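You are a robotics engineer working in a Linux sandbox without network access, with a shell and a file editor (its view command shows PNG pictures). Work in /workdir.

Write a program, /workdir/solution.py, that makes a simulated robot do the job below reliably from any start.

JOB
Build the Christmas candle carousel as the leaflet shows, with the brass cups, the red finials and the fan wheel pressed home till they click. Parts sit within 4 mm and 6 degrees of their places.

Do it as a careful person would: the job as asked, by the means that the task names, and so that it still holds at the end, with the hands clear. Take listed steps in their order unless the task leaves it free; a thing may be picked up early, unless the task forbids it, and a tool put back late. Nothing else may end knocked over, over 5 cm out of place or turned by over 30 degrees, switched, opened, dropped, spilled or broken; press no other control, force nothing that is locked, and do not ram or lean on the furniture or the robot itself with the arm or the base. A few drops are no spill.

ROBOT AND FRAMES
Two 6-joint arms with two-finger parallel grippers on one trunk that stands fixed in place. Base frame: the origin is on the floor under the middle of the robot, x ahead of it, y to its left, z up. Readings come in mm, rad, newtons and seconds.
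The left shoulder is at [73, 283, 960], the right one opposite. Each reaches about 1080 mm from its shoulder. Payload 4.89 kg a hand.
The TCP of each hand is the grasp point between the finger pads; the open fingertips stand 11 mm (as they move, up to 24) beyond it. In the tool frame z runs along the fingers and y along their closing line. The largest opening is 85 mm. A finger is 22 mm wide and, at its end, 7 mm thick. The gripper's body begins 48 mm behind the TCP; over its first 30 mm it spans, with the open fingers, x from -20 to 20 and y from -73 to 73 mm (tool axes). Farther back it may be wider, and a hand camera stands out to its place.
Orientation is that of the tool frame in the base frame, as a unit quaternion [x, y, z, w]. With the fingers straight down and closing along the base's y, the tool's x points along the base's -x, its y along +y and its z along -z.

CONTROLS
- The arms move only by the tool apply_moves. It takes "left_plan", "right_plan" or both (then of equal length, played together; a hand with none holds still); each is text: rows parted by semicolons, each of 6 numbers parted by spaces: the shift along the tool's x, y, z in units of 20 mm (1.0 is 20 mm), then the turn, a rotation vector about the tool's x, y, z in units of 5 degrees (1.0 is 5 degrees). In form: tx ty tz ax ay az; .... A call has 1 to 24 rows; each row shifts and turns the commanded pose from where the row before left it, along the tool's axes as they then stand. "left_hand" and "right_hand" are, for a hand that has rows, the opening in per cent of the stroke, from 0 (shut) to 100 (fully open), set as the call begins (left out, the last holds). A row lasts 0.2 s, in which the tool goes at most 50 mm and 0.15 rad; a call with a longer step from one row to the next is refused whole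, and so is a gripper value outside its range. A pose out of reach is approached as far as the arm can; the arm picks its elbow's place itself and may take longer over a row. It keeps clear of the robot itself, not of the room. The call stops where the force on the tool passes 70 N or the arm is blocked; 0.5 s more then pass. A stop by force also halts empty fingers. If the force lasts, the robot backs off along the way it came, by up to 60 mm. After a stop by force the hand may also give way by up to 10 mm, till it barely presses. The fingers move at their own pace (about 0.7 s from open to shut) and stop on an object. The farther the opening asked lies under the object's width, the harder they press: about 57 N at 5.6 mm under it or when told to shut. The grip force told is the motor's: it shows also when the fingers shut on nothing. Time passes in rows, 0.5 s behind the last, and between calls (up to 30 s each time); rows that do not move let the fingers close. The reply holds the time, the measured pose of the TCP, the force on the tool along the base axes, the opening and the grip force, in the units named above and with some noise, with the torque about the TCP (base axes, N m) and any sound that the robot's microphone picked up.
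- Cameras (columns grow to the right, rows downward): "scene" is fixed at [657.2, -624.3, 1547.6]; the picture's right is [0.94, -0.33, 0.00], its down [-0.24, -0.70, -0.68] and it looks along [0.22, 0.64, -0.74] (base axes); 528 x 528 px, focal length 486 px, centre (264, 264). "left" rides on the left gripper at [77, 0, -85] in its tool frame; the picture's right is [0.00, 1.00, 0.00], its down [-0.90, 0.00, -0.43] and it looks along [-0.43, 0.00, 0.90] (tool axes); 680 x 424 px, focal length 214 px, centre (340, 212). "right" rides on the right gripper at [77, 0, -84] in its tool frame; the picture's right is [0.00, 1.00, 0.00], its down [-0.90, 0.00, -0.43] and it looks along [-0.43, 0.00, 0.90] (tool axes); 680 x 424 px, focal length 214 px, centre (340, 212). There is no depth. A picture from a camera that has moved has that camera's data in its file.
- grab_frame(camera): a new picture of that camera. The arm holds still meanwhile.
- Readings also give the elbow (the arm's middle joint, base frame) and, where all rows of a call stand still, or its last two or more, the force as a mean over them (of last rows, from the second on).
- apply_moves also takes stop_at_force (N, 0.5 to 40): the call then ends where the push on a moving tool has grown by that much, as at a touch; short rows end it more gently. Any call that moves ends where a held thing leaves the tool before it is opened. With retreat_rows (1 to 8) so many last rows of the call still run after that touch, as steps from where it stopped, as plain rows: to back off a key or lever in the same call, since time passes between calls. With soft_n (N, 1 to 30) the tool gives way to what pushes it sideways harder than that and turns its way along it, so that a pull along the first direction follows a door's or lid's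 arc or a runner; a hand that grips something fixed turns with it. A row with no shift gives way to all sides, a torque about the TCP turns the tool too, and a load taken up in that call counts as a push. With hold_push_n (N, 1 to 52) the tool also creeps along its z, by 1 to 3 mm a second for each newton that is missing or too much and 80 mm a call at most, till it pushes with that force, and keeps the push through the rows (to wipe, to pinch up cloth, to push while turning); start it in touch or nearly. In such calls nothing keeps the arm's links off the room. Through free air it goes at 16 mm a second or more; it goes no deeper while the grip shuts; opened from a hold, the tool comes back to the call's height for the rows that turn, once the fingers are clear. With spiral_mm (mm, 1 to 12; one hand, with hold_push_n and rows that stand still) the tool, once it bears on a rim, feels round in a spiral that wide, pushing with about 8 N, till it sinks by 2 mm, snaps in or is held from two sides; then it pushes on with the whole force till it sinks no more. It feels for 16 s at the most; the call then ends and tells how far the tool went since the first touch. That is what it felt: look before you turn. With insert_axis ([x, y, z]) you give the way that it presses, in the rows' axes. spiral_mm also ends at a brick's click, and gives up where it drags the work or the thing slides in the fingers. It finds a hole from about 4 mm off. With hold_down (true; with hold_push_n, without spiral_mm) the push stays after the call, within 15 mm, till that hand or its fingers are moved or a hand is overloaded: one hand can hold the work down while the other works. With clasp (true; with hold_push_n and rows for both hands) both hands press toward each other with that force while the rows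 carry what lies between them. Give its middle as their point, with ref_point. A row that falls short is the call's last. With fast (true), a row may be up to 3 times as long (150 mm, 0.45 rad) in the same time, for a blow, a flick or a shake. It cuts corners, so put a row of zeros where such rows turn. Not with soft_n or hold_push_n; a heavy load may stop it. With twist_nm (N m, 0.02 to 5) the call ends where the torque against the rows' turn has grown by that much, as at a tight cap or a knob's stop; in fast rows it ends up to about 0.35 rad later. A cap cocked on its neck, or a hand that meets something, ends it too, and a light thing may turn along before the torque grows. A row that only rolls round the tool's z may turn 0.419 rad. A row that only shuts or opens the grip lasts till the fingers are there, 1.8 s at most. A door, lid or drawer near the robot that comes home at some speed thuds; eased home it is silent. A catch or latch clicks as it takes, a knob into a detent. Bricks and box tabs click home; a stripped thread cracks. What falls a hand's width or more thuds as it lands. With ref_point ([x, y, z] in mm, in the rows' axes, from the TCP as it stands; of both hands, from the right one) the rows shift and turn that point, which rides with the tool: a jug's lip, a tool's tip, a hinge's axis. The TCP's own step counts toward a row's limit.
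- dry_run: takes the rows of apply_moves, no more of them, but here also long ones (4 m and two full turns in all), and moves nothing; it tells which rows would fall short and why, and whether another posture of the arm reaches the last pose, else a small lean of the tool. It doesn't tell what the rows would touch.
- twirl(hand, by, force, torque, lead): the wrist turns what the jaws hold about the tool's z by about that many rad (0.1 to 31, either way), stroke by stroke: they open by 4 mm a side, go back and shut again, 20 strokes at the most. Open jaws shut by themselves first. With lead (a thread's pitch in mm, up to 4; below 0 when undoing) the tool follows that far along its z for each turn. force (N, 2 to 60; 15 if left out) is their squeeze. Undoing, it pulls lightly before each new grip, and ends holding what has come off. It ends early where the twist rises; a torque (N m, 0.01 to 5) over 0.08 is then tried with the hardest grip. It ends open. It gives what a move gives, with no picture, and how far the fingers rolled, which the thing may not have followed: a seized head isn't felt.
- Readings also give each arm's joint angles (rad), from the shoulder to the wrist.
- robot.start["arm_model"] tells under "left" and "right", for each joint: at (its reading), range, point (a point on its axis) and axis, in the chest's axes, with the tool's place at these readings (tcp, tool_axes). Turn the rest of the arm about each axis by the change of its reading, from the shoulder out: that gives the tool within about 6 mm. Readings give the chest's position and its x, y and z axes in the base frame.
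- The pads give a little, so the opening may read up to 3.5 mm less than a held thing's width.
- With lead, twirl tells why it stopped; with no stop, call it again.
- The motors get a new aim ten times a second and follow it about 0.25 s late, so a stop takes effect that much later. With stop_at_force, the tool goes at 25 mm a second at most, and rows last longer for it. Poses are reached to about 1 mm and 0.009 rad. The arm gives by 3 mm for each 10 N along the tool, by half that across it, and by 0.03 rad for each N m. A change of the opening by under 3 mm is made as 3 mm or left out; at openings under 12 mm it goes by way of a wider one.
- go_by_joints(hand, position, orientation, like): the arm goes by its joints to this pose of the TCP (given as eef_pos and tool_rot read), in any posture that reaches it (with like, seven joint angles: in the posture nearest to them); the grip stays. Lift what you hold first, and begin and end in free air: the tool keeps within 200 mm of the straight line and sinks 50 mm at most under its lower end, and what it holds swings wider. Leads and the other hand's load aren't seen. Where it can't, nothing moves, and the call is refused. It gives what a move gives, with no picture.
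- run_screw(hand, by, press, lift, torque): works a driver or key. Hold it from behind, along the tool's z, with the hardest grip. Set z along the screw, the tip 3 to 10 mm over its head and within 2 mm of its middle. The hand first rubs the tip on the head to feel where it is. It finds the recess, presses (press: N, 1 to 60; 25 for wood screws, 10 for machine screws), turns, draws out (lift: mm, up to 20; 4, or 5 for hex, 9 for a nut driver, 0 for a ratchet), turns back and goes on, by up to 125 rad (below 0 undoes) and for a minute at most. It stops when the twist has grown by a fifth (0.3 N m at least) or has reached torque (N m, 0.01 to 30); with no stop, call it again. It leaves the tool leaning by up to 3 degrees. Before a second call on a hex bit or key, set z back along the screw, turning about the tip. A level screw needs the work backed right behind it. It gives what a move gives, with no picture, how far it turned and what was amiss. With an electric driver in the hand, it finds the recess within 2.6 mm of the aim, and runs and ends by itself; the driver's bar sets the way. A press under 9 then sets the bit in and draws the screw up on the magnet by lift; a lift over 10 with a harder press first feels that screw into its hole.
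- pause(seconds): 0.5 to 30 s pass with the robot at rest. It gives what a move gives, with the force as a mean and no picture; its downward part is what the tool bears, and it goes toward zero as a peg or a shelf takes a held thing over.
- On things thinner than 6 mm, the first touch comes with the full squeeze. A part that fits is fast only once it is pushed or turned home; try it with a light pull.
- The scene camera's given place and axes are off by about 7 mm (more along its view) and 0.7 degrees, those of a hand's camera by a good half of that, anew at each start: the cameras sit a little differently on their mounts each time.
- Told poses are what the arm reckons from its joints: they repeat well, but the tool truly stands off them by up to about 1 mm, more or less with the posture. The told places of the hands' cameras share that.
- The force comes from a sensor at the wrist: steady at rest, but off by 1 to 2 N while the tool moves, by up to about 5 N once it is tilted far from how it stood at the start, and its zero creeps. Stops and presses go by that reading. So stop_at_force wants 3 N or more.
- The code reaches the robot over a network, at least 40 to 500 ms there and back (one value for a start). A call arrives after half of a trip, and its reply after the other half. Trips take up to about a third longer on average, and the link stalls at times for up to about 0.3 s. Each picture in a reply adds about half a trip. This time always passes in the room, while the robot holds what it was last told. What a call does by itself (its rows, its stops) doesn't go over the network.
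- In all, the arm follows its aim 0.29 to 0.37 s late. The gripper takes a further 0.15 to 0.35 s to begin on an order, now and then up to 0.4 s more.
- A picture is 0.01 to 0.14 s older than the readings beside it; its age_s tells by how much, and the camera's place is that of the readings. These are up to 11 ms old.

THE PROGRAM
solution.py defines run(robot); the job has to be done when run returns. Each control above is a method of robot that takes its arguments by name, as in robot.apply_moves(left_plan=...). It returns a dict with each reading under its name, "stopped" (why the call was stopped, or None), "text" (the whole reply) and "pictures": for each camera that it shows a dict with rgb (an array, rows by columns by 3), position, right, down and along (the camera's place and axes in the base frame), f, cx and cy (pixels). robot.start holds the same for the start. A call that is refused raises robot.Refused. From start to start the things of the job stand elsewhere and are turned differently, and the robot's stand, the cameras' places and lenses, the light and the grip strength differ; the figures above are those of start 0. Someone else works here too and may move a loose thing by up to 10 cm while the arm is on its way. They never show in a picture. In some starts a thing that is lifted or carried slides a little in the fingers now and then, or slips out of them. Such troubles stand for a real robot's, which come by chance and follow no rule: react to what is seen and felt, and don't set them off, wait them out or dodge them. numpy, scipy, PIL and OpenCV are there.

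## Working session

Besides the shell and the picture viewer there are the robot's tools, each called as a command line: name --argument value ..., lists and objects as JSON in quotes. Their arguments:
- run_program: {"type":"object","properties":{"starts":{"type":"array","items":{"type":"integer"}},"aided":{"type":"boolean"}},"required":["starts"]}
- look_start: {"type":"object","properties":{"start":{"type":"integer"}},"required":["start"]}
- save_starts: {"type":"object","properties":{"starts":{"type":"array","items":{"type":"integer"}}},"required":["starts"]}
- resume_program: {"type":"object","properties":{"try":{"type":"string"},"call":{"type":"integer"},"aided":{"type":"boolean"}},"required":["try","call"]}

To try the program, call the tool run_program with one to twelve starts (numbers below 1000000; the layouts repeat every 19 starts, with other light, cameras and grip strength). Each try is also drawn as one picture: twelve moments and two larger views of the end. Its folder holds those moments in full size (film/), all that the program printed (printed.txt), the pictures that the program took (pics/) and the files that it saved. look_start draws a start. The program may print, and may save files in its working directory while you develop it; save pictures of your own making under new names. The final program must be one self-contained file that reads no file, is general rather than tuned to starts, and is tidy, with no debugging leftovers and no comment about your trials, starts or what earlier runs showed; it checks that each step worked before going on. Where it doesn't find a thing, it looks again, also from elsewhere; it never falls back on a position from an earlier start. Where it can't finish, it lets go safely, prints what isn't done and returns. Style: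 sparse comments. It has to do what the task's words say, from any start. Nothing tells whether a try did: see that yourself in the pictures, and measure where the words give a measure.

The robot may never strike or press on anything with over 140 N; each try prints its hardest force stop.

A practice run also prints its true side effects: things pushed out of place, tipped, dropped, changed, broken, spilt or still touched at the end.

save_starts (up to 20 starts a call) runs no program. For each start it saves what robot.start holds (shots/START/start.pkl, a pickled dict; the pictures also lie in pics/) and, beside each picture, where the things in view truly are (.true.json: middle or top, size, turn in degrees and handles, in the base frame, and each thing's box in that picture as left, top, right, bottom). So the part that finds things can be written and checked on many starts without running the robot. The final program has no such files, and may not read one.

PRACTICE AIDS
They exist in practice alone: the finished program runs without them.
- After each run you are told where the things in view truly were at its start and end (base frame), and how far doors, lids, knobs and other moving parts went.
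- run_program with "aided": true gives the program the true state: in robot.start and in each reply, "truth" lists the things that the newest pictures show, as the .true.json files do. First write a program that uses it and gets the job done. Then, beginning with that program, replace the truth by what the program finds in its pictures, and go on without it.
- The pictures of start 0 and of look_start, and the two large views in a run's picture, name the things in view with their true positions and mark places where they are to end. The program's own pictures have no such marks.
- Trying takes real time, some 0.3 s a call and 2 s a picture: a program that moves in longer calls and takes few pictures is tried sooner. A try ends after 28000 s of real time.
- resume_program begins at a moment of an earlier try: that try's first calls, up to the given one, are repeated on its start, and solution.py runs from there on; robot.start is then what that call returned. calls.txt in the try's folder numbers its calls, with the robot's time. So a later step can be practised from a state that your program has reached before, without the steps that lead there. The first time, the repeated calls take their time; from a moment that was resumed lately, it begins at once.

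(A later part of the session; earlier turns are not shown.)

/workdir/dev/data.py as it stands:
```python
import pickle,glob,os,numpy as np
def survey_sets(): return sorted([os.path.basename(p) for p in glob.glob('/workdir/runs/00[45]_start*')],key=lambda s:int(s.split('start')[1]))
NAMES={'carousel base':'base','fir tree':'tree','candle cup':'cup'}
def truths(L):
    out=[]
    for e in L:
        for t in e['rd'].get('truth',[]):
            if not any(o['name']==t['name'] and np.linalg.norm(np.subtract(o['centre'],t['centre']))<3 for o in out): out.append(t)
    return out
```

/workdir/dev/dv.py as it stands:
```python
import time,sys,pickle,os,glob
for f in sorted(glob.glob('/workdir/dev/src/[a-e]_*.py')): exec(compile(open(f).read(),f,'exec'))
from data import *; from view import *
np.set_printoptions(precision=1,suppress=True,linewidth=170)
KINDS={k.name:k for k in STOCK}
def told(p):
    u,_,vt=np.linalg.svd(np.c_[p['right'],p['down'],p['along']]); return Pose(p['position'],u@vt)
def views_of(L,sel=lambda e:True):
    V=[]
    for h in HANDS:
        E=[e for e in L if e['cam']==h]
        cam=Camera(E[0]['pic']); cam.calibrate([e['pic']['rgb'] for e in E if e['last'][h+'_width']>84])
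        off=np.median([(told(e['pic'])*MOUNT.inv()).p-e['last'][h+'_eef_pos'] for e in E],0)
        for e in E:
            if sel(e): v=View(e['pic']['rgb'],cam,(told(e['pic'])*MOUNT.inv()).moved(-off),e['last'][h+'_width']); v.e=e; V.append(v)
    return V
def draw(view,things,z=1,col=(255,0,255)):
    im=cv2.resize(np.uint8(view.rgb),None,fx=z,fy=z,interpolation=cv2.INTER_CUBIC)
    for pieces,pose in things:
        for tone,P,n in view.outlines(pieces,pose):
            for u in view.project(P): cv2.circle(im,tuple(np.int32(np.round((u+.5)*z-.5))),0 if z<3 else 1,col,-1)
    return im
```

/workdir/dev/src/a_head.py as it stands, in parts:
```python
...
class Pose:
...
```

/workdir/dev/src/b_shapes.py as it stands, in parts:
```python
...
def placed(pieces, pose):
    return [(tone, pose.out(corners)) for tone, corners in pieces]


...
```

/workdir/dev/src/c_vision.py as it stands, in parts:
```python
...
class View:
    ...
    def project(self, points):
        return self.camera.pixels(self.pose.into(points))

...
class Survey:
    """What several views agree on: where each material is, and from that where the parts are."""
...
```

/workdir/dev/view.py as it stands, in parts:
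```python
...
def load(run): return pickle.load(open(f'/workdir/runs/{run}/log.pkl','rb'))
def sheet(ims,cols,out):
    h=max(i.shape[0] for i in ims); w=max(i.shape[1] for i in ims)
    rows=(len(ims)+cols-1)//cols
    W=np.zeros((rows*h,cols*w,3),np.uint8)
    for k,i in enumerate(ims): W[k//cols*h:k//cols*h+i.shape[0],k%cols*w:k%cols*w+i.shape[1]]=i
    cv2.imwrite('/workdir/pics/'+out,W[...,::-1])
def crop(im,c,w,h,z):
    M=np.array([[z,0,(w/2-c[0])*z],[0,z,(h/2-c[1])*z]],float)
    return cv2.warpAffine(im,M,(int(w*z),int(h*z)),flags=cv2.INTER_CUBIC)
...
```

View /workdir/start0/pics/000_scene.png

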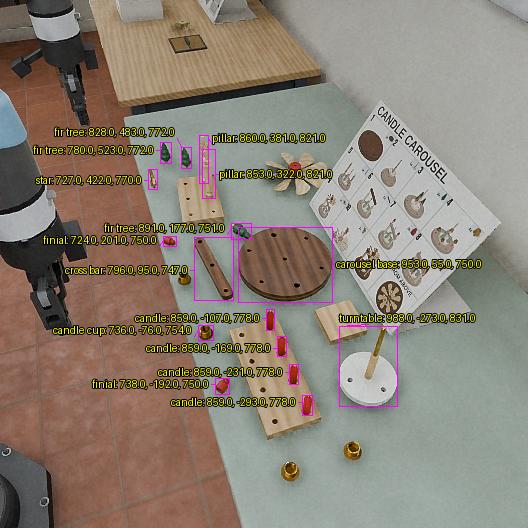

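```bash
cd /workdir/dev; cat e7.py; ls /workdir /workdir/runs /workdir/pics | head -150; python3 -c "
import pickle
s=pickle.load(open('/workdir/shots/0/start.pkl','rb'))
print(s.keys()); import pprint; pprint.pprint(s['arm_model'],width=200,compact=True)"
```

```text
def run(robot):
    x=X(robot); F=open('exp.txt','w'); Z=np.array([0,0,1.])
    def rep(h,tag):
        r=x.last; m=x.meas(h)
        extra={k:v for k,v in r.items() if not k.startswith(('left','right','chest','stop')) and k not in('text','pictures','truth','t')}
        print(tag,m[0],'F',r[h+'_contact_force'],'w',r[h+'_width'],'t',r['t'],(r['stopped'] or '')[:40],extra or '',file=F,flush=True)
    def go(h,p,R=None,**k):
        R=x.cmd[h][1] if R is None else R
        x.go(h,p,R,quiet=True,**k)
        if not x.last['stopped'] and 'hold_push_n' not in k and abs(x.last[h+'_contact_force'][2])<4 and np.linalg.norm(x.meas(h)[0]-p)>3: print('short',p,x.meas(h)[0],file=F); x.cmd[h]=x.meas(h)
    def fine(h,p,log=False):
        go(h,p,still=2)
        for k in range(2):
            e=x.meas(h)[0]-p
            if log: print('  fine',e,file=F)
            if np.linalg.norm(e)<.3: break
            x.cmd[h]=x.meas(h); go(h,p,R0[h],still=2)
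    R0={}
    def truth(h,name,near,tag=''):
        x.shot(h,tag); T=[t for t in x.log[-1]['rd']['truth'] if t['name']==name]
        if not T: return np.array(near,float),0
        t=min(T,key=lambda t:np.linalg.norm(np.array(t['centre'][:2])-near[:2])); print('truth',{k:v for k,v in t.items() if k not in('box','size','foot_top_z')},file=F); return np.array([*t['centre'][:2],0.]),t['yaw']
    def up(h,top): go(h,[*x.cmd[h][0][:2],top])
    def pick(h,name,p,R,g,top=1000):
        R0[h]=R; up(h,top); go(h,[p[0],p[1],top],R,grip=g)
        if name: q,_=truth(h,name,p); p=np.r_[q[:2],p[2]]; go(h,[p[0],p[1],top])
        fine(h,p+30*Z,True); go(h,p,step=8,still=1); x.shot(h,'between'); go(h,p,grip=0,still=3); rep(h,'picked %s'%name); go(h,p+25*Z,step=12); up(h,top); x.shot(h,'held')
    def place(h,p,R,depth,tag,top=1000,press=0,g=50,over=3):
        R0[h]=R; up(h,top); go(h,[p[0],p[1],top],R); go(h,p+(depth+30)*Z,still=1); x.shot(h,tag); fine(h,p+(depth+4)*Z,True)
        print('--',tag,'want',p,file=F)
        go(h,p-over*Z,step=4,stop_at_force=6); rep(h,' down')
        if press:
            ax=x.meas(h)[1].T@-Z
            x.last=robot.apply_moves(**{h+'_plan':';'.join(['0 0 0 0 0 0']*8)},hold_push_n=press); rep(h,' push'); x.cmd[h]=x.meas(h)
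            go(h,x.cmd[h][0],still=2); rep(h,' still')
        go(h,x.cmd[h][0],grip=g,still=3); rep(h,' open'); go(h,x.cmd[h][0]+30*Z,step=15);x.shot(h,tag+' after'); up(h,top)
    def park(h): go(h,[560,480 if h=='left' else -480,1020],tool())
    A=lambda *a:np.array(a,float); pol=lambda r,a:A(r*np.cos(np.radians(a)),r*np.sin(np.radians(a)),0)
    for k in range(2):
        go('left',[560+40*k,420-50*k,1020]); x.shot('left'); go('right',[560+40*k,-420+50*k,1020]); x.shot('right')
    park('right'); h='left'
    go(h,[790,85,950],tool(-20,0),grip=0); B,yaw=truth(h,'carousel base',A(828,85,0))
    for pre,d,tilt,g in ((5,A(-10,70,0),0,0),(9,A(60,-20,0),0,0),(6,A(-55,25,0),25,0),(10,A(50,-50,0),25,0),(8,A(-50,0,0),15,70)):
        c=B+A(*(d[:2]/np.linalg.norm(d)*(40 if d[0]<0 else 10)),0)
        go(h,c+A(0,0,860),tool(-20,tilt),grip=g); go(h,c+A(0,0,795)); go(h,c+A(0,0,760),step=5,stop_at_force=5); rep(h,'touch')
        go(h,x.cmd[h][0]-pre*Z,step=3,still=1); rep(h,'pre')
        go(h,x.cmd[h][0]+d,step=6); rep(h,'drag %s'%d); go(h,x.cmd[h][0]+80*Z); rep(h,'up'); B,yaw=truth(h,'carousel base',B)
    park('left')
    def spiral(h,tag,N=12,mm=4):
        ax=x.meas(h)[1].T@-Z
        x.last=robot.apply_moves(**{h+'_plan':';'.join(['0 0 0 0 0 0']*2)},hold_push_n=N,spiral_mm=mm,insert_axis=[float(v) for v in ax]); rep(h,' spiral '+tag); x.cmd[h]=x.meas(h)
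        go(h,x.cmd[h][0],still=1); rep(h,' still')
    def trial(h,p,R,depth,offs,tag,N=12):
        R0[h]=R; go(h,p+(depth+40)*Z,R)
        for o in offs:
            fine(h,p+A(*o,depth+4)); go(h,p+A(*o,-3),step=4,stop_at_force=5); rep(h,'-- %s %s want %s'%(tag,o,p))
            if x.meas(h)[0][2]>p[2]+3: spiral(h,tag,N)
            go(h,x.cmd[h][0]+(depth+16)*Z,step=5); x.shot(h,tag); b,_=truth(h,'carousel base',B); p=p+b-B; B[:]=b
    pick('right','turntable',A(923,-324,895),tool(0,25),40,975); go('right',B+A(0,0,975),tool(33,25)); B,yaw=truth('right','carousel base',B)
    trial('right',B+903*Z,tool(33,25),12,[(1.5,0),(0,2.5),(-2.5,-2.5),(0,0)],'tt'); place('right',B+903*Z,tool(33,25),12,'tt',975); park('right')
    pick('left','',A(699,388,872),tool(),55,1030); go(h,B+A(0,100,1030),tool(-88)); B,yaw=truth(h,'carousel base',B)
    trial(h,B+pol(80,yaw+180)+872*Z,tool(-88),13,[(1.5,0),(0,2.5),(-2.5,-2.5)],'pillar'); place('left',B+pol(80,yaw+180)+872*Z,tool(-88),13,'pillar',top=1030)
    pick('left','fir tree',A(770,464,777),tool(0,25),55); go(h,B+A(-100,0,1000),tool(0,25)); _,ty=truth(h,'turntable',B); a=min((ty-90+120*k for k in range(-3,4)),key=lambda a:abs(a-190))
    trial(h,B+pol(35,a)+807*Z,tool(a-180,25),8,[(1.5,0),(0,2.5),(0,0)],'tree')
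    x.shot('scene'); x.save()
/workdir:
dev
kin0.py
pics
runs
shots
solution.py
start0
truths.txt

/workdir/pics:
a.png
b.png
c.png
leaf0.png
ov0.png
ov12.png
ov18.png
ov6.png

/workdir/runs:
002_start4
003_start4
004_start19
004_start20
004_start21
004_start22
004_start23
004_start24
004_start25
004_start26
004_start27
004_start28
005_start29
005_start30
005_start31
005_start32
005_start33
005_start34
005_start35
005_start36
005_start37
006_start4
007_start4
008_start4
009_start4
dict_keys(['stopped', 'text', 't', 'left_eef_pos', 'left_tool_rot', 'left_contact_force', 'left_torque', 'left_width', 'left_finger_force', 'left_joint angles', 'left_elbow', 'right_eef_pos', 'right_tool_rot', 'right_contact_force', 'right_torque', 'right_width', 'right_finger_force', 'right_joint angles', 'right_elbow', 'chest position', 'chest axes', 'pictures', 'arm_model'])
{'left': {'at': [-0.09093, 0.14329, 0.0, 1.68721, 1.83417, 1.57132, -0.09058],
          'axis': [[0.0, 0.0, -1.0], [-0.0908, 0.9959, 0.0], [0.0, 0.0, 0.0], [-0.0908, 0.9959, 0.0], [0.0908, -0.9959, 0.0], [0.9959, 0.0908, 0.0035], [-0.0034, -0.0009, 1.0]],
          'point': [[60.0, 420.0, 0.0], [72.5, 282.6, 0.0], [72.5, 282.6, 0.0], [121.1, 418.5, 420.6], [498.4, 452.9, 319.9], [509.9, 326.4, 319.9], [609.8, 335.6, 220.3]],
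          'range': [[-2.96706, 2.96706], [-1.65806, 1.95477], [0.0, 0.0], [0.03491, 2.86234], [-1.15192, 4.76475], [-2.96706, 2.96706], [-3.05433, 3.05433]],
          'slides': [False, False, False, False, False, False, False],
          'tcp': [610.3, 335.7, 78.2],
          'tool_axes': [[-1.0, -0.0002, -0.0034], [-0.0002, 1.0, 0.0009], [0.0034, 0.0009, -1.0]]},
 'right': {'at': [0.26093, 0.12846, 0.0, 1.71793, 1.84708, 1.57149, 0.26023],
           'axis': [[0.0, 0.0, 1.0], [-0.2579, 0.9662, 0.0], [0.0, 0.0, 0.0], [-0.2579, 0.9662, 0.0], [0.2579, -0.9662, 0.0], [-0.9662, -0.2579, -0.0005], [0.0007, -0.0005, -1.0]],
           'point': [[60.0, -420.0, 0.0], [24.4, -286.7, 0.0], [24.4, -286.7, 0.0], [110.8, -399.2, 421.5], [475.3, -301.9, 314.8], [442.5, -179.2, 314.8], [539.2, -153.4, 214.8]],
           'range': [[-2.96706, 2.96706], [-1.65806, 1.95477], [0.0, 0.0], [0.03491, 2.86234], [-1.15192, 4.76475], [-2.96706, 2.96706], [-3.05433, 3.05433]],
           'slides': [False, False, False, False, False, False, False],
           'tcp': [539.3, -153.5, 72.8],
           'tool_axes': [[-1.0, -0.0007, -0.0007], [-0.0007, 1.0, -0.0005], [0.0007, -0.0005, -1.0]]}}
```

View /workdir/pics/leaf0.png

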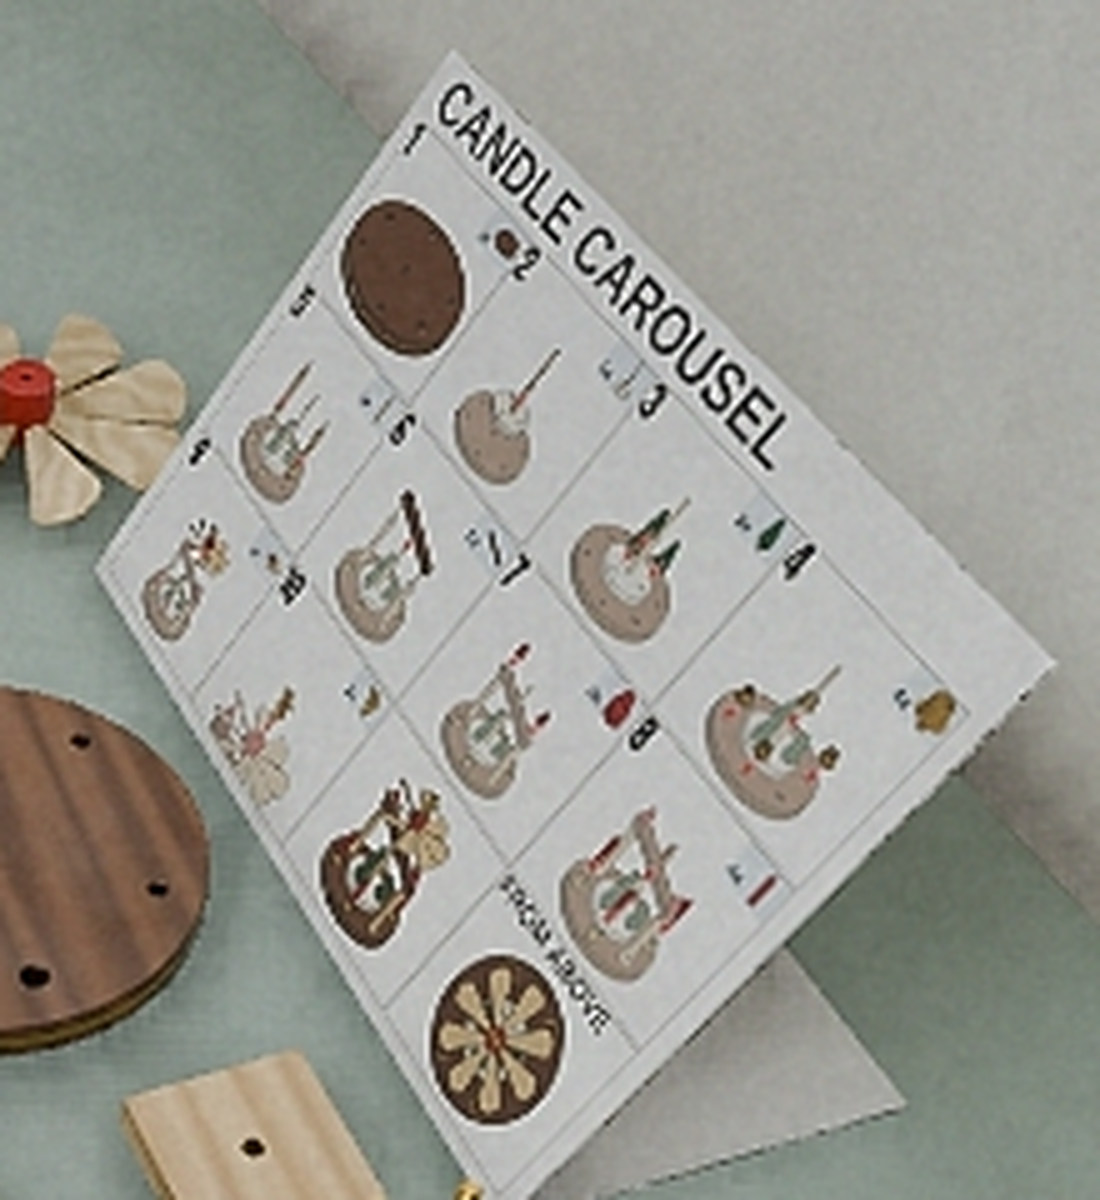

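View /workdir/pics/ov0.png

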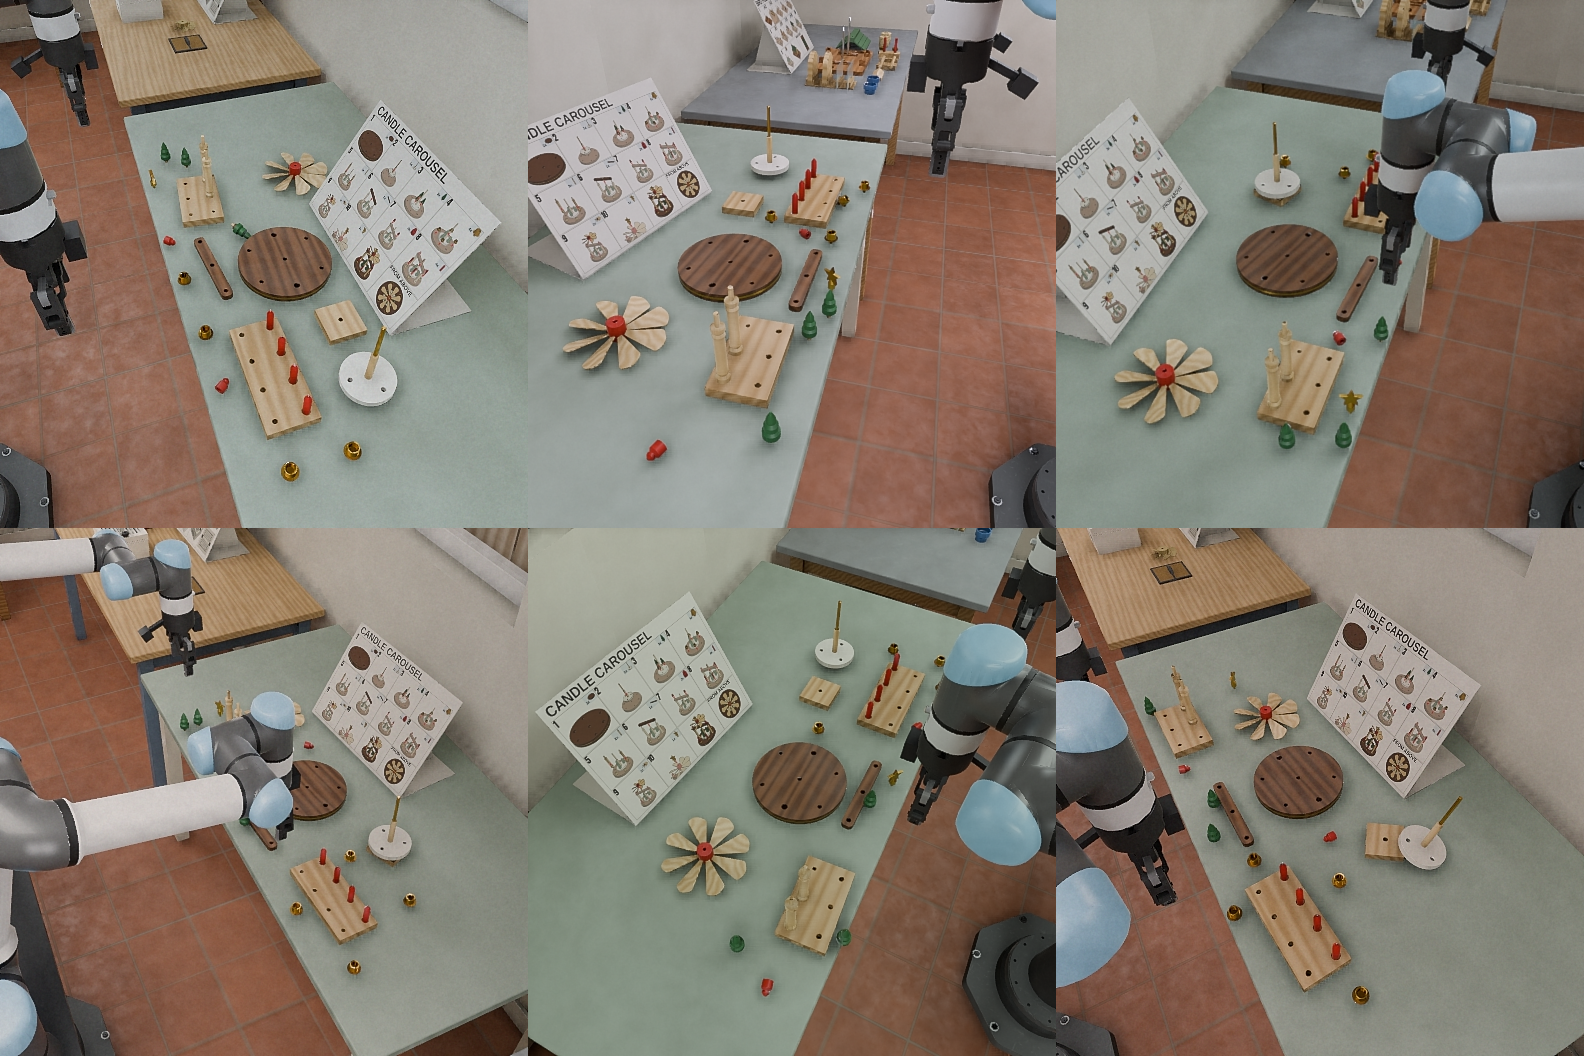

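```bash
cd /workdir; cat kin0.py; head -c 2500 truths.txt; cat runs/009_start4/exp.txt | head -60
```

```text
import pickle, numpy as np
np.set_printoptions(precision=2,suppress=True,linewidth=150)
for s in range(19):
    d=pickle.load(open(f'shots/{s}/start.pkl','rb'))
    print(s,d['chest position'],d['left_eef_pos'],d['right_eef_pos'],d['left_tool_rot'],d['right_tool_rot'],'f',[d['pictures'][c]['f'] for c in ('scene','left','right')],d['pictures']['scene']['position'])
    from scipy.spatial.transform import Rotation as R
    for h in ('left','right'):
        Rt=R.from_quat(d[h+'_tool_rot']).as_matrix(); p=d['pictures'][h]
        print('    ',h,Rt.T@(p['position']-d[h+'_eef_pos']),Rt.T@p['right'],Rt.T@p['along'],p['cx'],p['cy'],p['rgb'].shape, d['arm_model'][h]['point'][0])
--- 0
   candle [859.0, -293.0, 778.0] [14.0, 14.0, 68.0] -90.0 0 [744.0, 812.0] 
   candle [859.0, -231.0, 778.0] [14.0, 14.0, 68.0] -90.0 0 [744.0, 812.0] 
   candle [859.0, -169.0, 778.0] [14.0, 14.0, 68.0] -90.0 0 [744.0, 812.0] 
   candle [859.0, -107.0, 778.0] [14.0, 14.0, 68.0] -90.0 0 [744.0, 812.0] 
   candle cup [736.0, -76.0, 754.0] [30.0, 30.0, 29.0] -135.0 0 [740.0, 769.0] 
   carousel base [953.0, 55.0, 750.0] [210.0, 210.0, 20.0] -92.0 0 [740.0, 760.0] 
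   cross bar [796.0, 95.0, 747.0] [190.0, 26.0, 14.0] -84.0 0 [740.0, 754.0] 
   finial [724.0, 201.0, 750.0] [20.0, 20.0, 27.0] -47.0 90 [740.0, 760.0] 
   finial [738.0, -192.0, 750.0] [20.0, 20.0, 27.0] 38.0 90 [740.0, 760.0] 
   fir tree [780.0, 523.0, 772.0] [27.0, 27.0, 65.0] -134.0 0 [740.0, 805.0] 
   fir tree [828.0, 483.0, 772.0] [27.0, 27.0, 65.0] 91.0 0 [740.0, 805.0] 
   fir tree [891.0, 177.0, 751.0] [27.0, 27.0, 65.0] -114.0 101 [729.0, 774.0] 
   pillar [853.0, 322.0, 821.0] [24.0, 24.0, 149.0] -97.0 0 [747.0, 896.0] 
   pillar [860.0, 381.0, 821.0] [24.0, 24.0, 149.0] -97.0 0 [747.0, 896.0] 
   star [727.0, 422.0, 770.0] [40.0, 15.0, 60.0] -84.0 0 [740.0, 800.0] 
   turntable [988.0, -273.0, 831.0] [104.0, 104.0, 182.0] 143.0 0 [740.0, 922.0] 
--- 1
   candle [812.0, -346.0, 778.0] [14.0, 14.0, 68.0] -91.0 0 [744.0, 812.0] 
   candle [813.0, -284.0, 778.0] [14.0, 14.0, 68.0] -91.0 0 [744.0, 812.0] 
   candle [814.0, -222.0, 778.0] [14.0, 14.0, 68.0] -91.0 0 [744.0, 812.0] 
   candle [815.0, -160.0, 778.0] [14.0, 14.0, 68.0] -91.0 0 [744.0, 812.0] 
   candle cup [677.0, -334.0, 754.0] [30.0, 30.0, 29.0] 130.0 0 [740.0, 769.0] 
   carousel base [894.0, 60.0, 750.0] [210.0, 210.0, 20.0] -95.0 0 [740.0, 760.0] 
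   cross bar [736.0, 58.0, 747.0] [190.0, 26.0, 14.0] 89.0 0 [740.0, 754.0] 
   finial [778.0, -96.0, 750.0] [20.0, 20.0, 27.0] -35.0 90 [740.0, 760.0] 
   finial [848.0, 492.0, 750.0] [20.0, 20.0, 27.0] 71.0 90 [740.0, 760.0] 
   fir tree [672.0, 151.0, 772.0] [27.0, 27.0, 65.0] -173.0 0 [740.0, 805.0] 
   fir tree [694.0, 215.0, 772.0] [27.0, 27.0, 65.0] 78.0 0 [740.0, 805.0] 
   fir tree [700.0, 428.0, 772.0] [27.0, 27.0, 65.0] -110.0 0 [740.0, 805.0] 
   pillar [800.0, 292.0, 821.0] [24.0, 24.0, 149.0] -90.0 0 [747.0, 896.0] 
   pillar [800.0, 352.0, 821.0] [24.0, 24.0, 149.0] -90.0 0 [747.0, 896.0] 
   star [682.0, 78.0, 770.0] [40.0, 15.0, 60.0] 147.0 0 [740.0, 800.0] 
   turntable [941.0, -384.0, 831.0] [104.0, 104.0, 182.0] 114.0 0 [740.0, 922.0] 
--- 2
   candle [truth {'name': 'carousel base', 'centre': [828.0, 85.0, 750.0], 'yaw': -88.0, 'tilt': 0}
touch [822.4 123.7 784. ] F [-0.4, -0.2, 0.7] w 0.0 t 19.4 stopped in row 5 (left hand): the force  
pre [822.4 123.7 783.9] F [-2.9, 0.7, 10.5] w 0.0 t 20.9  
drag [-10.  70.   0.] [812.7 191.2 784. ] F [1.4, -7.3, 9.1] w 0.0 t 24.2  
up [812.5 193.5 859.3] F [-1.1, 0.0, -0.7] w 0.0 t 25.5  
truth {'name': 'carousel base', 'centre': [863.0, 140.0, 750.0], 'yaw': -102.0, 'tilt': 0}
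touch [872.5 137.1 783.8] F [-0.2, 0.0, 1.0] w 0.0 t 30.4 stopped in row 4 (left hand): the force  
pre [872.5 137.1 783.8] F [-6.0, 1.5, 16.8] w 0.0 t 32.1  
drag [ 60. -20.   0.] [931.1 118.3 783.9] F [-6.4, 2.8, 14.7] w 0.0 t 35.2  
short [932.5 117.1 854.8] [930.2 118.2 825.1]
up [930.2 118.2 825.1] F [-0.9, 0.2, 0.1] w 0.0 t 36.5  
truth {'name': 'carousel base', 'centre': [921.0, 122.0, 750.0], 'yaw': -102.0, 'tilt': 0}
touch [884.7 139.1 786.2] F [-0.2, 0.9, 0.8] w 0.0 t 41.6 stopped in row 4 (left hand): the force  
pre [884.5 139.1 786.2] F [-2.3, 1.0, 10.3] w 0.0 t 43.1  
drag [-55.  25.   0.] [830.8 162.2 786.2] F [3.6, -0.5, 9.5] w 0.0 t 46.2  
up [828.5 163.1 860.2] F [-0.6, 1.0, -0.5] w 0.0 t 47.6  
truth {'name': 'carousel base', 'centre': [868.0, 142.0, 750.0], 'yaw': -105.0, 'tilt': 0}
touch [873.8 133.9 786.3] F [-0.7, 0.6, 0.9] w 0.0 t 52.3 stopped in row 4 (left hand): the force  
pre [873.7 133.9 786.2] F [-6.5, 0.7, 17.6] w 0.0 t 54.2  
drag [ 50. -50.   0.] [925.   86.6 786.3] F [-3.0, 5.8, 17.7] w 0.0 t 57.5  
up [923.8  84.6 854.9] F [-0.5, 0.4, -0.6] w 0.0 t 58.8  
truth {'name': 'carousel base', 'centre': [919.0, 96.0, 750.0], 'yaw': -107.0, 'tilt': 0}
touch [878.8  96.3 781.2] F [-0.7, 0.1, 1.5] w 59.5 t 63.7 stopped in row 5 (left hand): the force  
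pre [878.8  96.4 780.9] F [-3.9, 1.3, 13.5] w 60.5 t 65.4  
drag [-50.   0.   0.] [831.7  95.3 781. ] F [2.0, 0.4, 12.6] w 60.5 t 68.1  
up [830.   96.  853.9] F [-0.8, 0.4, -1.1] w 59.5 t 69.4  
truth {'name': 'carousel base', 'centre': [872.0, 95.0, 750.0], 'yaw': -107.0, 'tilt': 0}
truth {'name': 'turntable', 'centre': [923.0, -324.0, 831.0], 'yaw': 111.0, 'tilt': 0}
  fine [ 0.   0.  -0.4]
  fine [0.1 0.1 0.1]
picked turntable [ 923.2 -324.   895.5] F [-1.6, 0.0, 0.7] w 7.5 t 86.9  
truth {'name': 'carousel base', 'centre': [872.0, 95.0, 750.0], 'yaw': -107.0, 'tilt': 0}
-- tt (1.5, 0) want [872.  95. 903.] [873.8  95.4 903.6] F [-0.4, 0.0, 0.4] w 7.5 t 99.8 stopped in row 5 (right hand): the force 
truth {'name': 'carousel base', 'centre': [872.0, 95.0, 750.0], 'yaw': -107.0, 'tilt': 0}
-- tt (0, 2.5) want [872.  95. 903.] [872.6  97.  903.5] F [-0.1, -0.5, 0.5] w 7.5 t 109.5 stopped in row 5 (right hand): the force 
truth {'name': 'carousel base', 'centre': [872.0, 95.0, 750.0], 'yaw': -107.0, 'tilt': 0}
-- tt (-2.5, -2.5) want [872.  95. 903.] [869.2  91.7 915.4] F [-0.1, 0.3, 0.3] w 7.5 t 118.5 stopped in row 4 (right hand): the force 
 spiral tt [869.6  91.2 915.2] F [-2.1, 0.3, 7.2] w 7.5 t 136.0  {'the right tool went since the first touch': [0.5, -0.6, -0.2]}
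 still [869.8  91.1 915.2] F [-2.1, 0.3, 6.9] w 7.5 t 137.3  
short [869.6  91.2 943.2] [870.   91.3 938.4]
truth {'name': 'carousel base', 'centre': [872.0, 95.0, 750.0], 'yaw': -107.0, 'tilt': 0}
-- tt (0, 0) want [872.  95. 903.] [871.9  94.7 915.1] F [-0.4, 0.1, 1.1] w 7.5 t 146.3 stopped in row 4 (right hand): the force 
 spiral tt [871.8  95.2 914.8] F [-0.4, -1.5, 6.3] w 7.5 t 163.8  {'the right tool went since the first touch': [0.0, 0.5, -0.3]}
 still [871.8  95.3 914.8] F [-0.6, -1.1, 6.1] w 7.5 t 165.1  
short [871.8  95.2 942.8] [871.9  96.6 938.5]
truth {'name': 'carousel base', 'centre': [872.0, 95.0, 750.0], 'yaw': -107.0, 'tilt': 0}
  fine [ 0.4  0.  -0.2]
  fine [ 0.4  0.  -0.5]
-- tt want [872.  95. 903.]
 down [871.4  94.7 914.8] F [-0.2, -0.1, 0.7] w 7.5 t 178.2 stopped in row 4 (right hand): the force 
 open [871.4  94.7 914.8] F [-0.9, 0.0, 0.3] w 42.8 t 180.5  
short [560, -480, 1020] [ 563.2 -481.9 1020.3]
  fine [ 0.1 -1.1  0.9]
  fine [ 0.3  0.5 -0.5]
picked  [698.8 388.1 871.7] F [-1.0, 0.0, 0.8] w 21.5 t 200.7  
truth {'name': 'carousel base', 'centre': [872.0, 95.0, 750.0], 'yaw': -107.0, 'tilt': 0}
-- pillar (1.5, 0) want [895.39 171.5  872.  ] [896.4 171.5 871.9] F [-0.5, -0.3, 0.8] w 21.5 t 216.9 stopped in row 5 (left hand): the force  
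truth {'name': 'carousel base', 'centre': [872.0, 95.0, 750.0], 'yaw': -107.0, 'tilt': 0}
-- pillar (0, 2.5) want [895.39 171.5  872.  ] [895.1 173.9 884.6] F [-1.0, -0.6, 0.7] w 21.5 t 226.7 stopped in row 3 (left hand): the force  
 spiral pillar [894.9 174.8 882.2] F [-2.4, -1.6, 8.0] w 20.8 t 244.2  {'the left tool went since the first touch': [-0.2, 0.8, -2.5]}
```

```bash
cd /workdir; grep -v "fine\|^truth" runs/008_start4/exp.txt | cut -c1-150 | head -70; sed -n '/def place/,/def park/p' dev/e6.py; grep -n "pick(\|place(" dev/e6.py | cut -c1-260 | tail -12
```

```text
{'stopped': None, 'text': 'left hand would fall short: row 2 (row 2: joint 3 at its end (1 is at the shoulder); short by 162.0 mm and 0.0 rad; no clea
{'stopped': None, 'text': 'every row is in reach', 'every row is in reach': '', 'truth': [{'name': 'carousel base', 'centre': [828.0, 85.0, 750.0], 's
touch [793.4  84.9 780.8] F [-0.6, -0.3, 1.4] w 51.2 t 19.2 stopped in row 6 (left hand): the force  
drag 8 [793.4  72.7 780.5] F [-2.5, 6.4, 8.5] w 52.0 t 21.1  
up [793.7  70.1 856.5] F [-0.7, -0.1, -0.5] w 51.2 t 22.4  
touch [795.1  77.  781. ] F [-0.9, -0.5, 1.2] w 51.2 t 25.9 stopped in row 5 (left hand): the force  
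drag 16 [796.1  64.7 780.5] F [-2.4, 8.1, 14.7] w 50.5 t 27.8  
up [795.1  63.4 843.9] F [-0.4, -0.2, -0.1] w 49.5 t 29.0 stopped in row 2 (left hand): the held t 
touch [797.   72.5 781.1] F [-0.3, 0.0, 1.6] w 49.5 t 32.7 stopped in row 6 (left hand): the force  
drag 30 [792.3  60.7 780. ] F [5.4, 9.8, 29.4] w 51.5 t 35.0  
up [788.4  59.  843. ] F [-0.8, -0.1, -0.4] w 49.5 t 36.3  
picked turntable [ 922.5 -323.9  895.1] F [-0.7, -0.4, 0.3] w 8.0 t 57.4  
-- tt want [829.  70. 903.]
 down [829.4  70.7 914.8] F [-0.3, -0.1, 1.0] w 8.0 t 74.1 stopped in row 4 (right hand): the force 
 open [829.4  70.8 914.8] F [-0.2, 0.0, 0.5] w 42.5 t 76.6  
picked  [ 628.2 -338.   778.5] F [0.0, -0.3, 0.5] w 20.8 t 93.8  
-- cup want [762.81  18.28 788.  ]
 down [762.3  17.7 789.6] F [-0.3, 0.0, 1.1] w 20.8 t 112.3 stopped in row 5 (right hand): the force 
 push [762.1  18.  787.8] F [-13.1, -7.7, 47.1] w 20.5 t 114.8  {'heard': 'snap'}
 still [762.4  18.1 787.8] F [-13.4, -7.6, 47.7] w 20.5 t 116.3  
 open [762.5  18.1 787.9] F [0.3, -0.1, 0.4] w 42.5 t 119.3  
picked  [699.3 387.9 871.6] F [-0.9, -0.4, 0.9] w 21.5 t 139.1  
-- pillar want [824.81 149.89 872.  ]
 down [825.1 150.  871.7] F [-1.2, 0.0, 5.1] w 21.5 t 158.2  
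 open [825.1 150.  871.7] F [-0.9, 0.4, 0.6] w 42.5 t 160.7  
picked  [703.3 327.8 872.4] F [-1.0, 0.0, 0.3] w 21.5 t 178.3  
-- pillar want [833.19  -9.89 872.  ]
 down [832.7 -10.5 883.5] F [-1.4, 0.1, 0.5] w 21.5 t 197.2 stopped in row 4 (left hand): the force  
 open [833.6  -9.9 883.3] F [-1.1, 0.3, 0.4] w 42.5 t 199.5  
picked fir tree [666.7  69.8 784.9] F [-1.3, 0.2, 0.4] w 0.0 t 217.7  
picked cross bar [684.   50.2 766.9] F [-1.0, -0.1, -0.1] w 26.0 t 247.1  
-- bar want [829.  70. 897.]
 down [829.4  70.1 896.6] F [-1.3, 0.0, 4.4] w 26.0 t 260.9  
 open [829.4  70.1 896.6] F [-0.6, -0.2, 0.5] w 43.2 t 263.4  
picked  [ 759.5 -157.3  812.4] F [0.4, -0.1, 0.5] w 14.0 t 285.6  
-- candle want [762.81  18.28 833.  ]
 down [762.6  17.8 833.1] F [0.1, 0.1, 1.3] w 14.0 t 301.5 stopped in row 7 (right hand): the force 
 open [762.6  17.8 833.1] F [0.1, -0.2, 0.1] w 42.5 t 303.8  
picked finial [ 640.8 -192.5  766.6] F [0.3, -0.4, 0.5] w 26.8 t 322.3  
picked  [917.5 332.1 782.4] F [-1.0, 0.4, 0.2] w 32.0 t 352.7  
-- fan want [829.  70. 958.]
 down [828.6  70.1 959.5] F [-1.2, -0.1, 0.8] w 32.0 t 366.8 stopped in row 7 (left hand): the force  
 push [829.3  69.8 954.1] F [-4.3, 0.5, 45.9] w 32.0 t 369.3  {'heard': 'snap'}
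 still [829.4  69.8 954.1] F [-4.2, 0.5, 45.9] w 32.0 t 370.8  
 open [829.4  70.  954.3] F [-0.9, 0.3, 0.0] w 59.5 t 373.8  
picked star [660.4 -44.4 797.3] F [-1.0, 0.3, 0.3] w 0.0 t 391.9  
-- star want [829.  70. 999.]
 down [828.7  70.  989. ] F [-1.1, 0.1, -0.1] w 0.0 t 406.1  
 open [828.7  70.  988.9] F [-1.0, 0.0, -0.3] w 42.8 t 408.4  
    def place(h,p,R,depth,tag,top=1000,press=0,g=50,over=3):
        R0[h]=R; up(h,top); go(h,[p[0],p[1],top],R); go(h,p+(depth+30)*Z,still=1); x.shot(h,tag); fine(h,p+(depth+4)*Z,True)
        print('--',tag,'want',p,file=F)
        go(h,p-over*Z,step=4,stop_at_force=6); rep(h,' down')
        if press:
            ax=x.meas(h)[1].T@-Z
            x.last=robot.apply_moves(**{h+'_plan':';'.join(['0 0 0 0 0 0']*8)},hold_push_n=press); rep(h,' push'); x.cmd[h]=x.meas(h)
            go(h,x.cmd[h][0],still=2); rep(h,' still')
        go(h,x.cmd[h][0],grip=g,still=3); rep(h,' open'); go(h,x.cmd[h][0]+30*Z,step=15);x.shot(h,tag+' after'); up(h,top)
    def park(h): go(h,[560,480 if h=='left' else -480,1020],tool())
21:    def pick(h,name,p,R,g,top=1000):
25:    def place(h,p,R,depth,tag,top=1000,press=0,g=50,over=3):
45:    pick('right','turntable',A(923,-324,895),tool(0,15),40,975); go('right',B+A(0,0,975),tool(33,15)); B,yaw=truth('right','carousel base',B); place('right',B+903*Z,tool(33,15),12,'tt',975); 
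46:    pick('right','',A(629,-338,778),tool(),55); place('right',B+pol(84,yaw-55)+788*Z,tool(37),10,'cup',press=48); park('right')
47:    pick('left','',A(699,388,872),tool(),55); go(h,B+A(0,80,1060)); B,yaw=truth(h,'carousel base',B); place('left',B+pol(80,yaw+180)+872*Z,tool(-88),13,'pillar',top=1060)
48:    pick('left','',A(703,328,872),tool(),55,1060); go(h,B+A(-120,0,1060)); place('left',B+pol(80,yaw)+872*Z,tool(-2,0,90),13,'pillar',top=1040)
49:    pick('left','fir tree',A(666,70,785),tool(0,0,90),55); go('left',[650,230,1000]); go('left',[650,230,795]); go('left',[650,230,780],step=5,stop_at_force=5); go('left',x.cmd['left'][0],grip=55,still=3)
50:    pick('left','cross bar',A(690,50,767),tool(0,0,90),55); place('left',B+897*Z,tool(yaw+90,0,90),46,'bar'); park('left')
51:    pick('right','',A(759,-157,812),tool(),55); place('right',B+pol(84,yaw-55)+833*Z,tool(),14,'candle',top=1000,over=8)
52:    pick('right','finial',A(641,-192,750)-tool(-22,45)[:,2]*0+A(0,0,0)+A(0,0,16),tool(-22,0),50); up('right',1000); go('right',A(641,-192,790)); go('right',A(641,-192,767),step=5); go('right',x.cmd['right'][0],grip=55,still=3); up('right',1000); park('right
53:    pick('left','',A(918,333,782),tool(),70); place('left',B+958*Z,tool(),14,'fan',top=1020,press=48,g=70,over=10)
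54:    pick('left','star',A(640,-5,797),tool(54),40,1040); place('left',B+999*Z,tool(),10,'star',top=1040,over=10); x.shot('left'); park('left')
```

```bash
cd /workdir/dev; cat > t8.py <<'E'
from dv import *
W={**pickle.load(open('worlds0.pkl','rb')),**pickle.load(open('worlds1.pkl','rb'))}
ims=[]
for run in sorted(W,key=lambda r:int(r[-2:])%19)[:12]:
    w=W[run]; im=np.zeros(w['bare'].shape+(3,),np.uint8); im[w['area']]=(60,60,60); im[w['bare']]=(140,170,150)
    c=lambda P:np.int32((P[:,:2]-Survey.ORIGIN)/3)[:,::-1]
    for r in w['racks']: cv2.polylines(im,[c(r)],True,(255,255,0))
    for n,p,R in w['parts']:
        for t,P in placed(KINDS[n].pieces,Pose(p,R)): cv2.polylines(im,[cv2.convexHull(c(P))],True,(255,0,0))
    ims.append(lab(im[::-1,::-1],int(run[-2:])%19))
sheet(ims,3,'a.png')
E
python3 t8.py
```

```text
(no output)
```

View /workdir/pics/a.png

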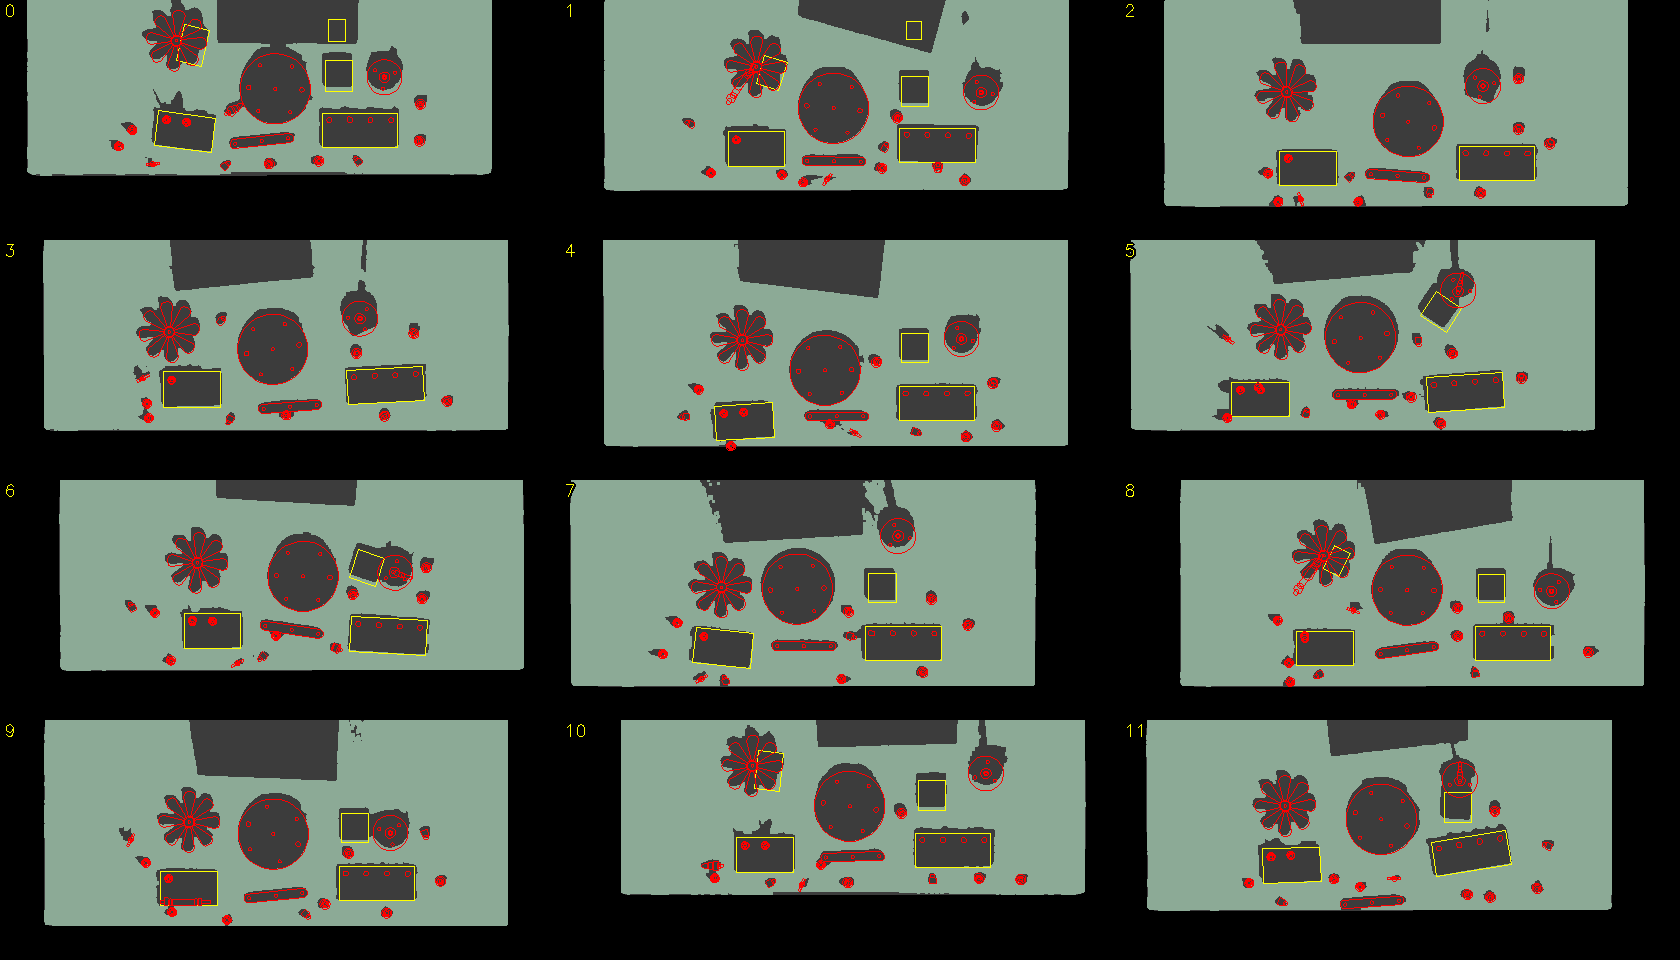

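```bash
cd /workdir/dev; df -h /workdir | tail -1; du -sh ../runs; ls ../runs/009_start4/pics | head -8; head -5 ../runs/009_start4/calls.txt | cut -c1-200; cat ../runs/009_start4/pics/$(ls ../runs/009_start4/pics | grep json | tail -3 | head -1) | cut -c1-600; cat > t9.py <<'E'
from dv import *
ims=[]
for run in ('004_start20','004_start26','004_start22'):
    L=load(run); V=views_of(L,lambda e:e['cam']=='left'); T=[t for t in truths(L) if t['name']=='pillar']
    c=np.mean([t['centre'] for t in T],0)
    for v in V:
        if v.e['tag'] in('v0','v1','v3','v4','v5','v6','v7'): ims.append(lab(crop(np.uint8(v.rgb),v.project(c[None])[0],110,130,2),v.e['tag']))
sheet(ims,7,'a.png')
E
python3 t9.py
```

```text
/dev/vda        252G  2.3G   79G   3% /
791M	../runs
000_left.json
000_left.png
000_right.json
000_right.png
000_scene.json
000_scene.png
002_left.json
002_left.png
1 2.1 s apply_moves
2 2.4 s grab_frame
3 4.7 s apply_moves
4 4.9 s grab_frame
5 7.3 s apply_moves
{"position": [732.7, 120.6, 870.8], "right": [0.1762, 0.9843, 0.0067], "down": [0.6223, -0.1167, 0.774], "along": [0.7627, -0.1322, -0.6331], "f": 213.7, "cx": 340.0, "cy": 212.0, "age_s": 0.017}
```

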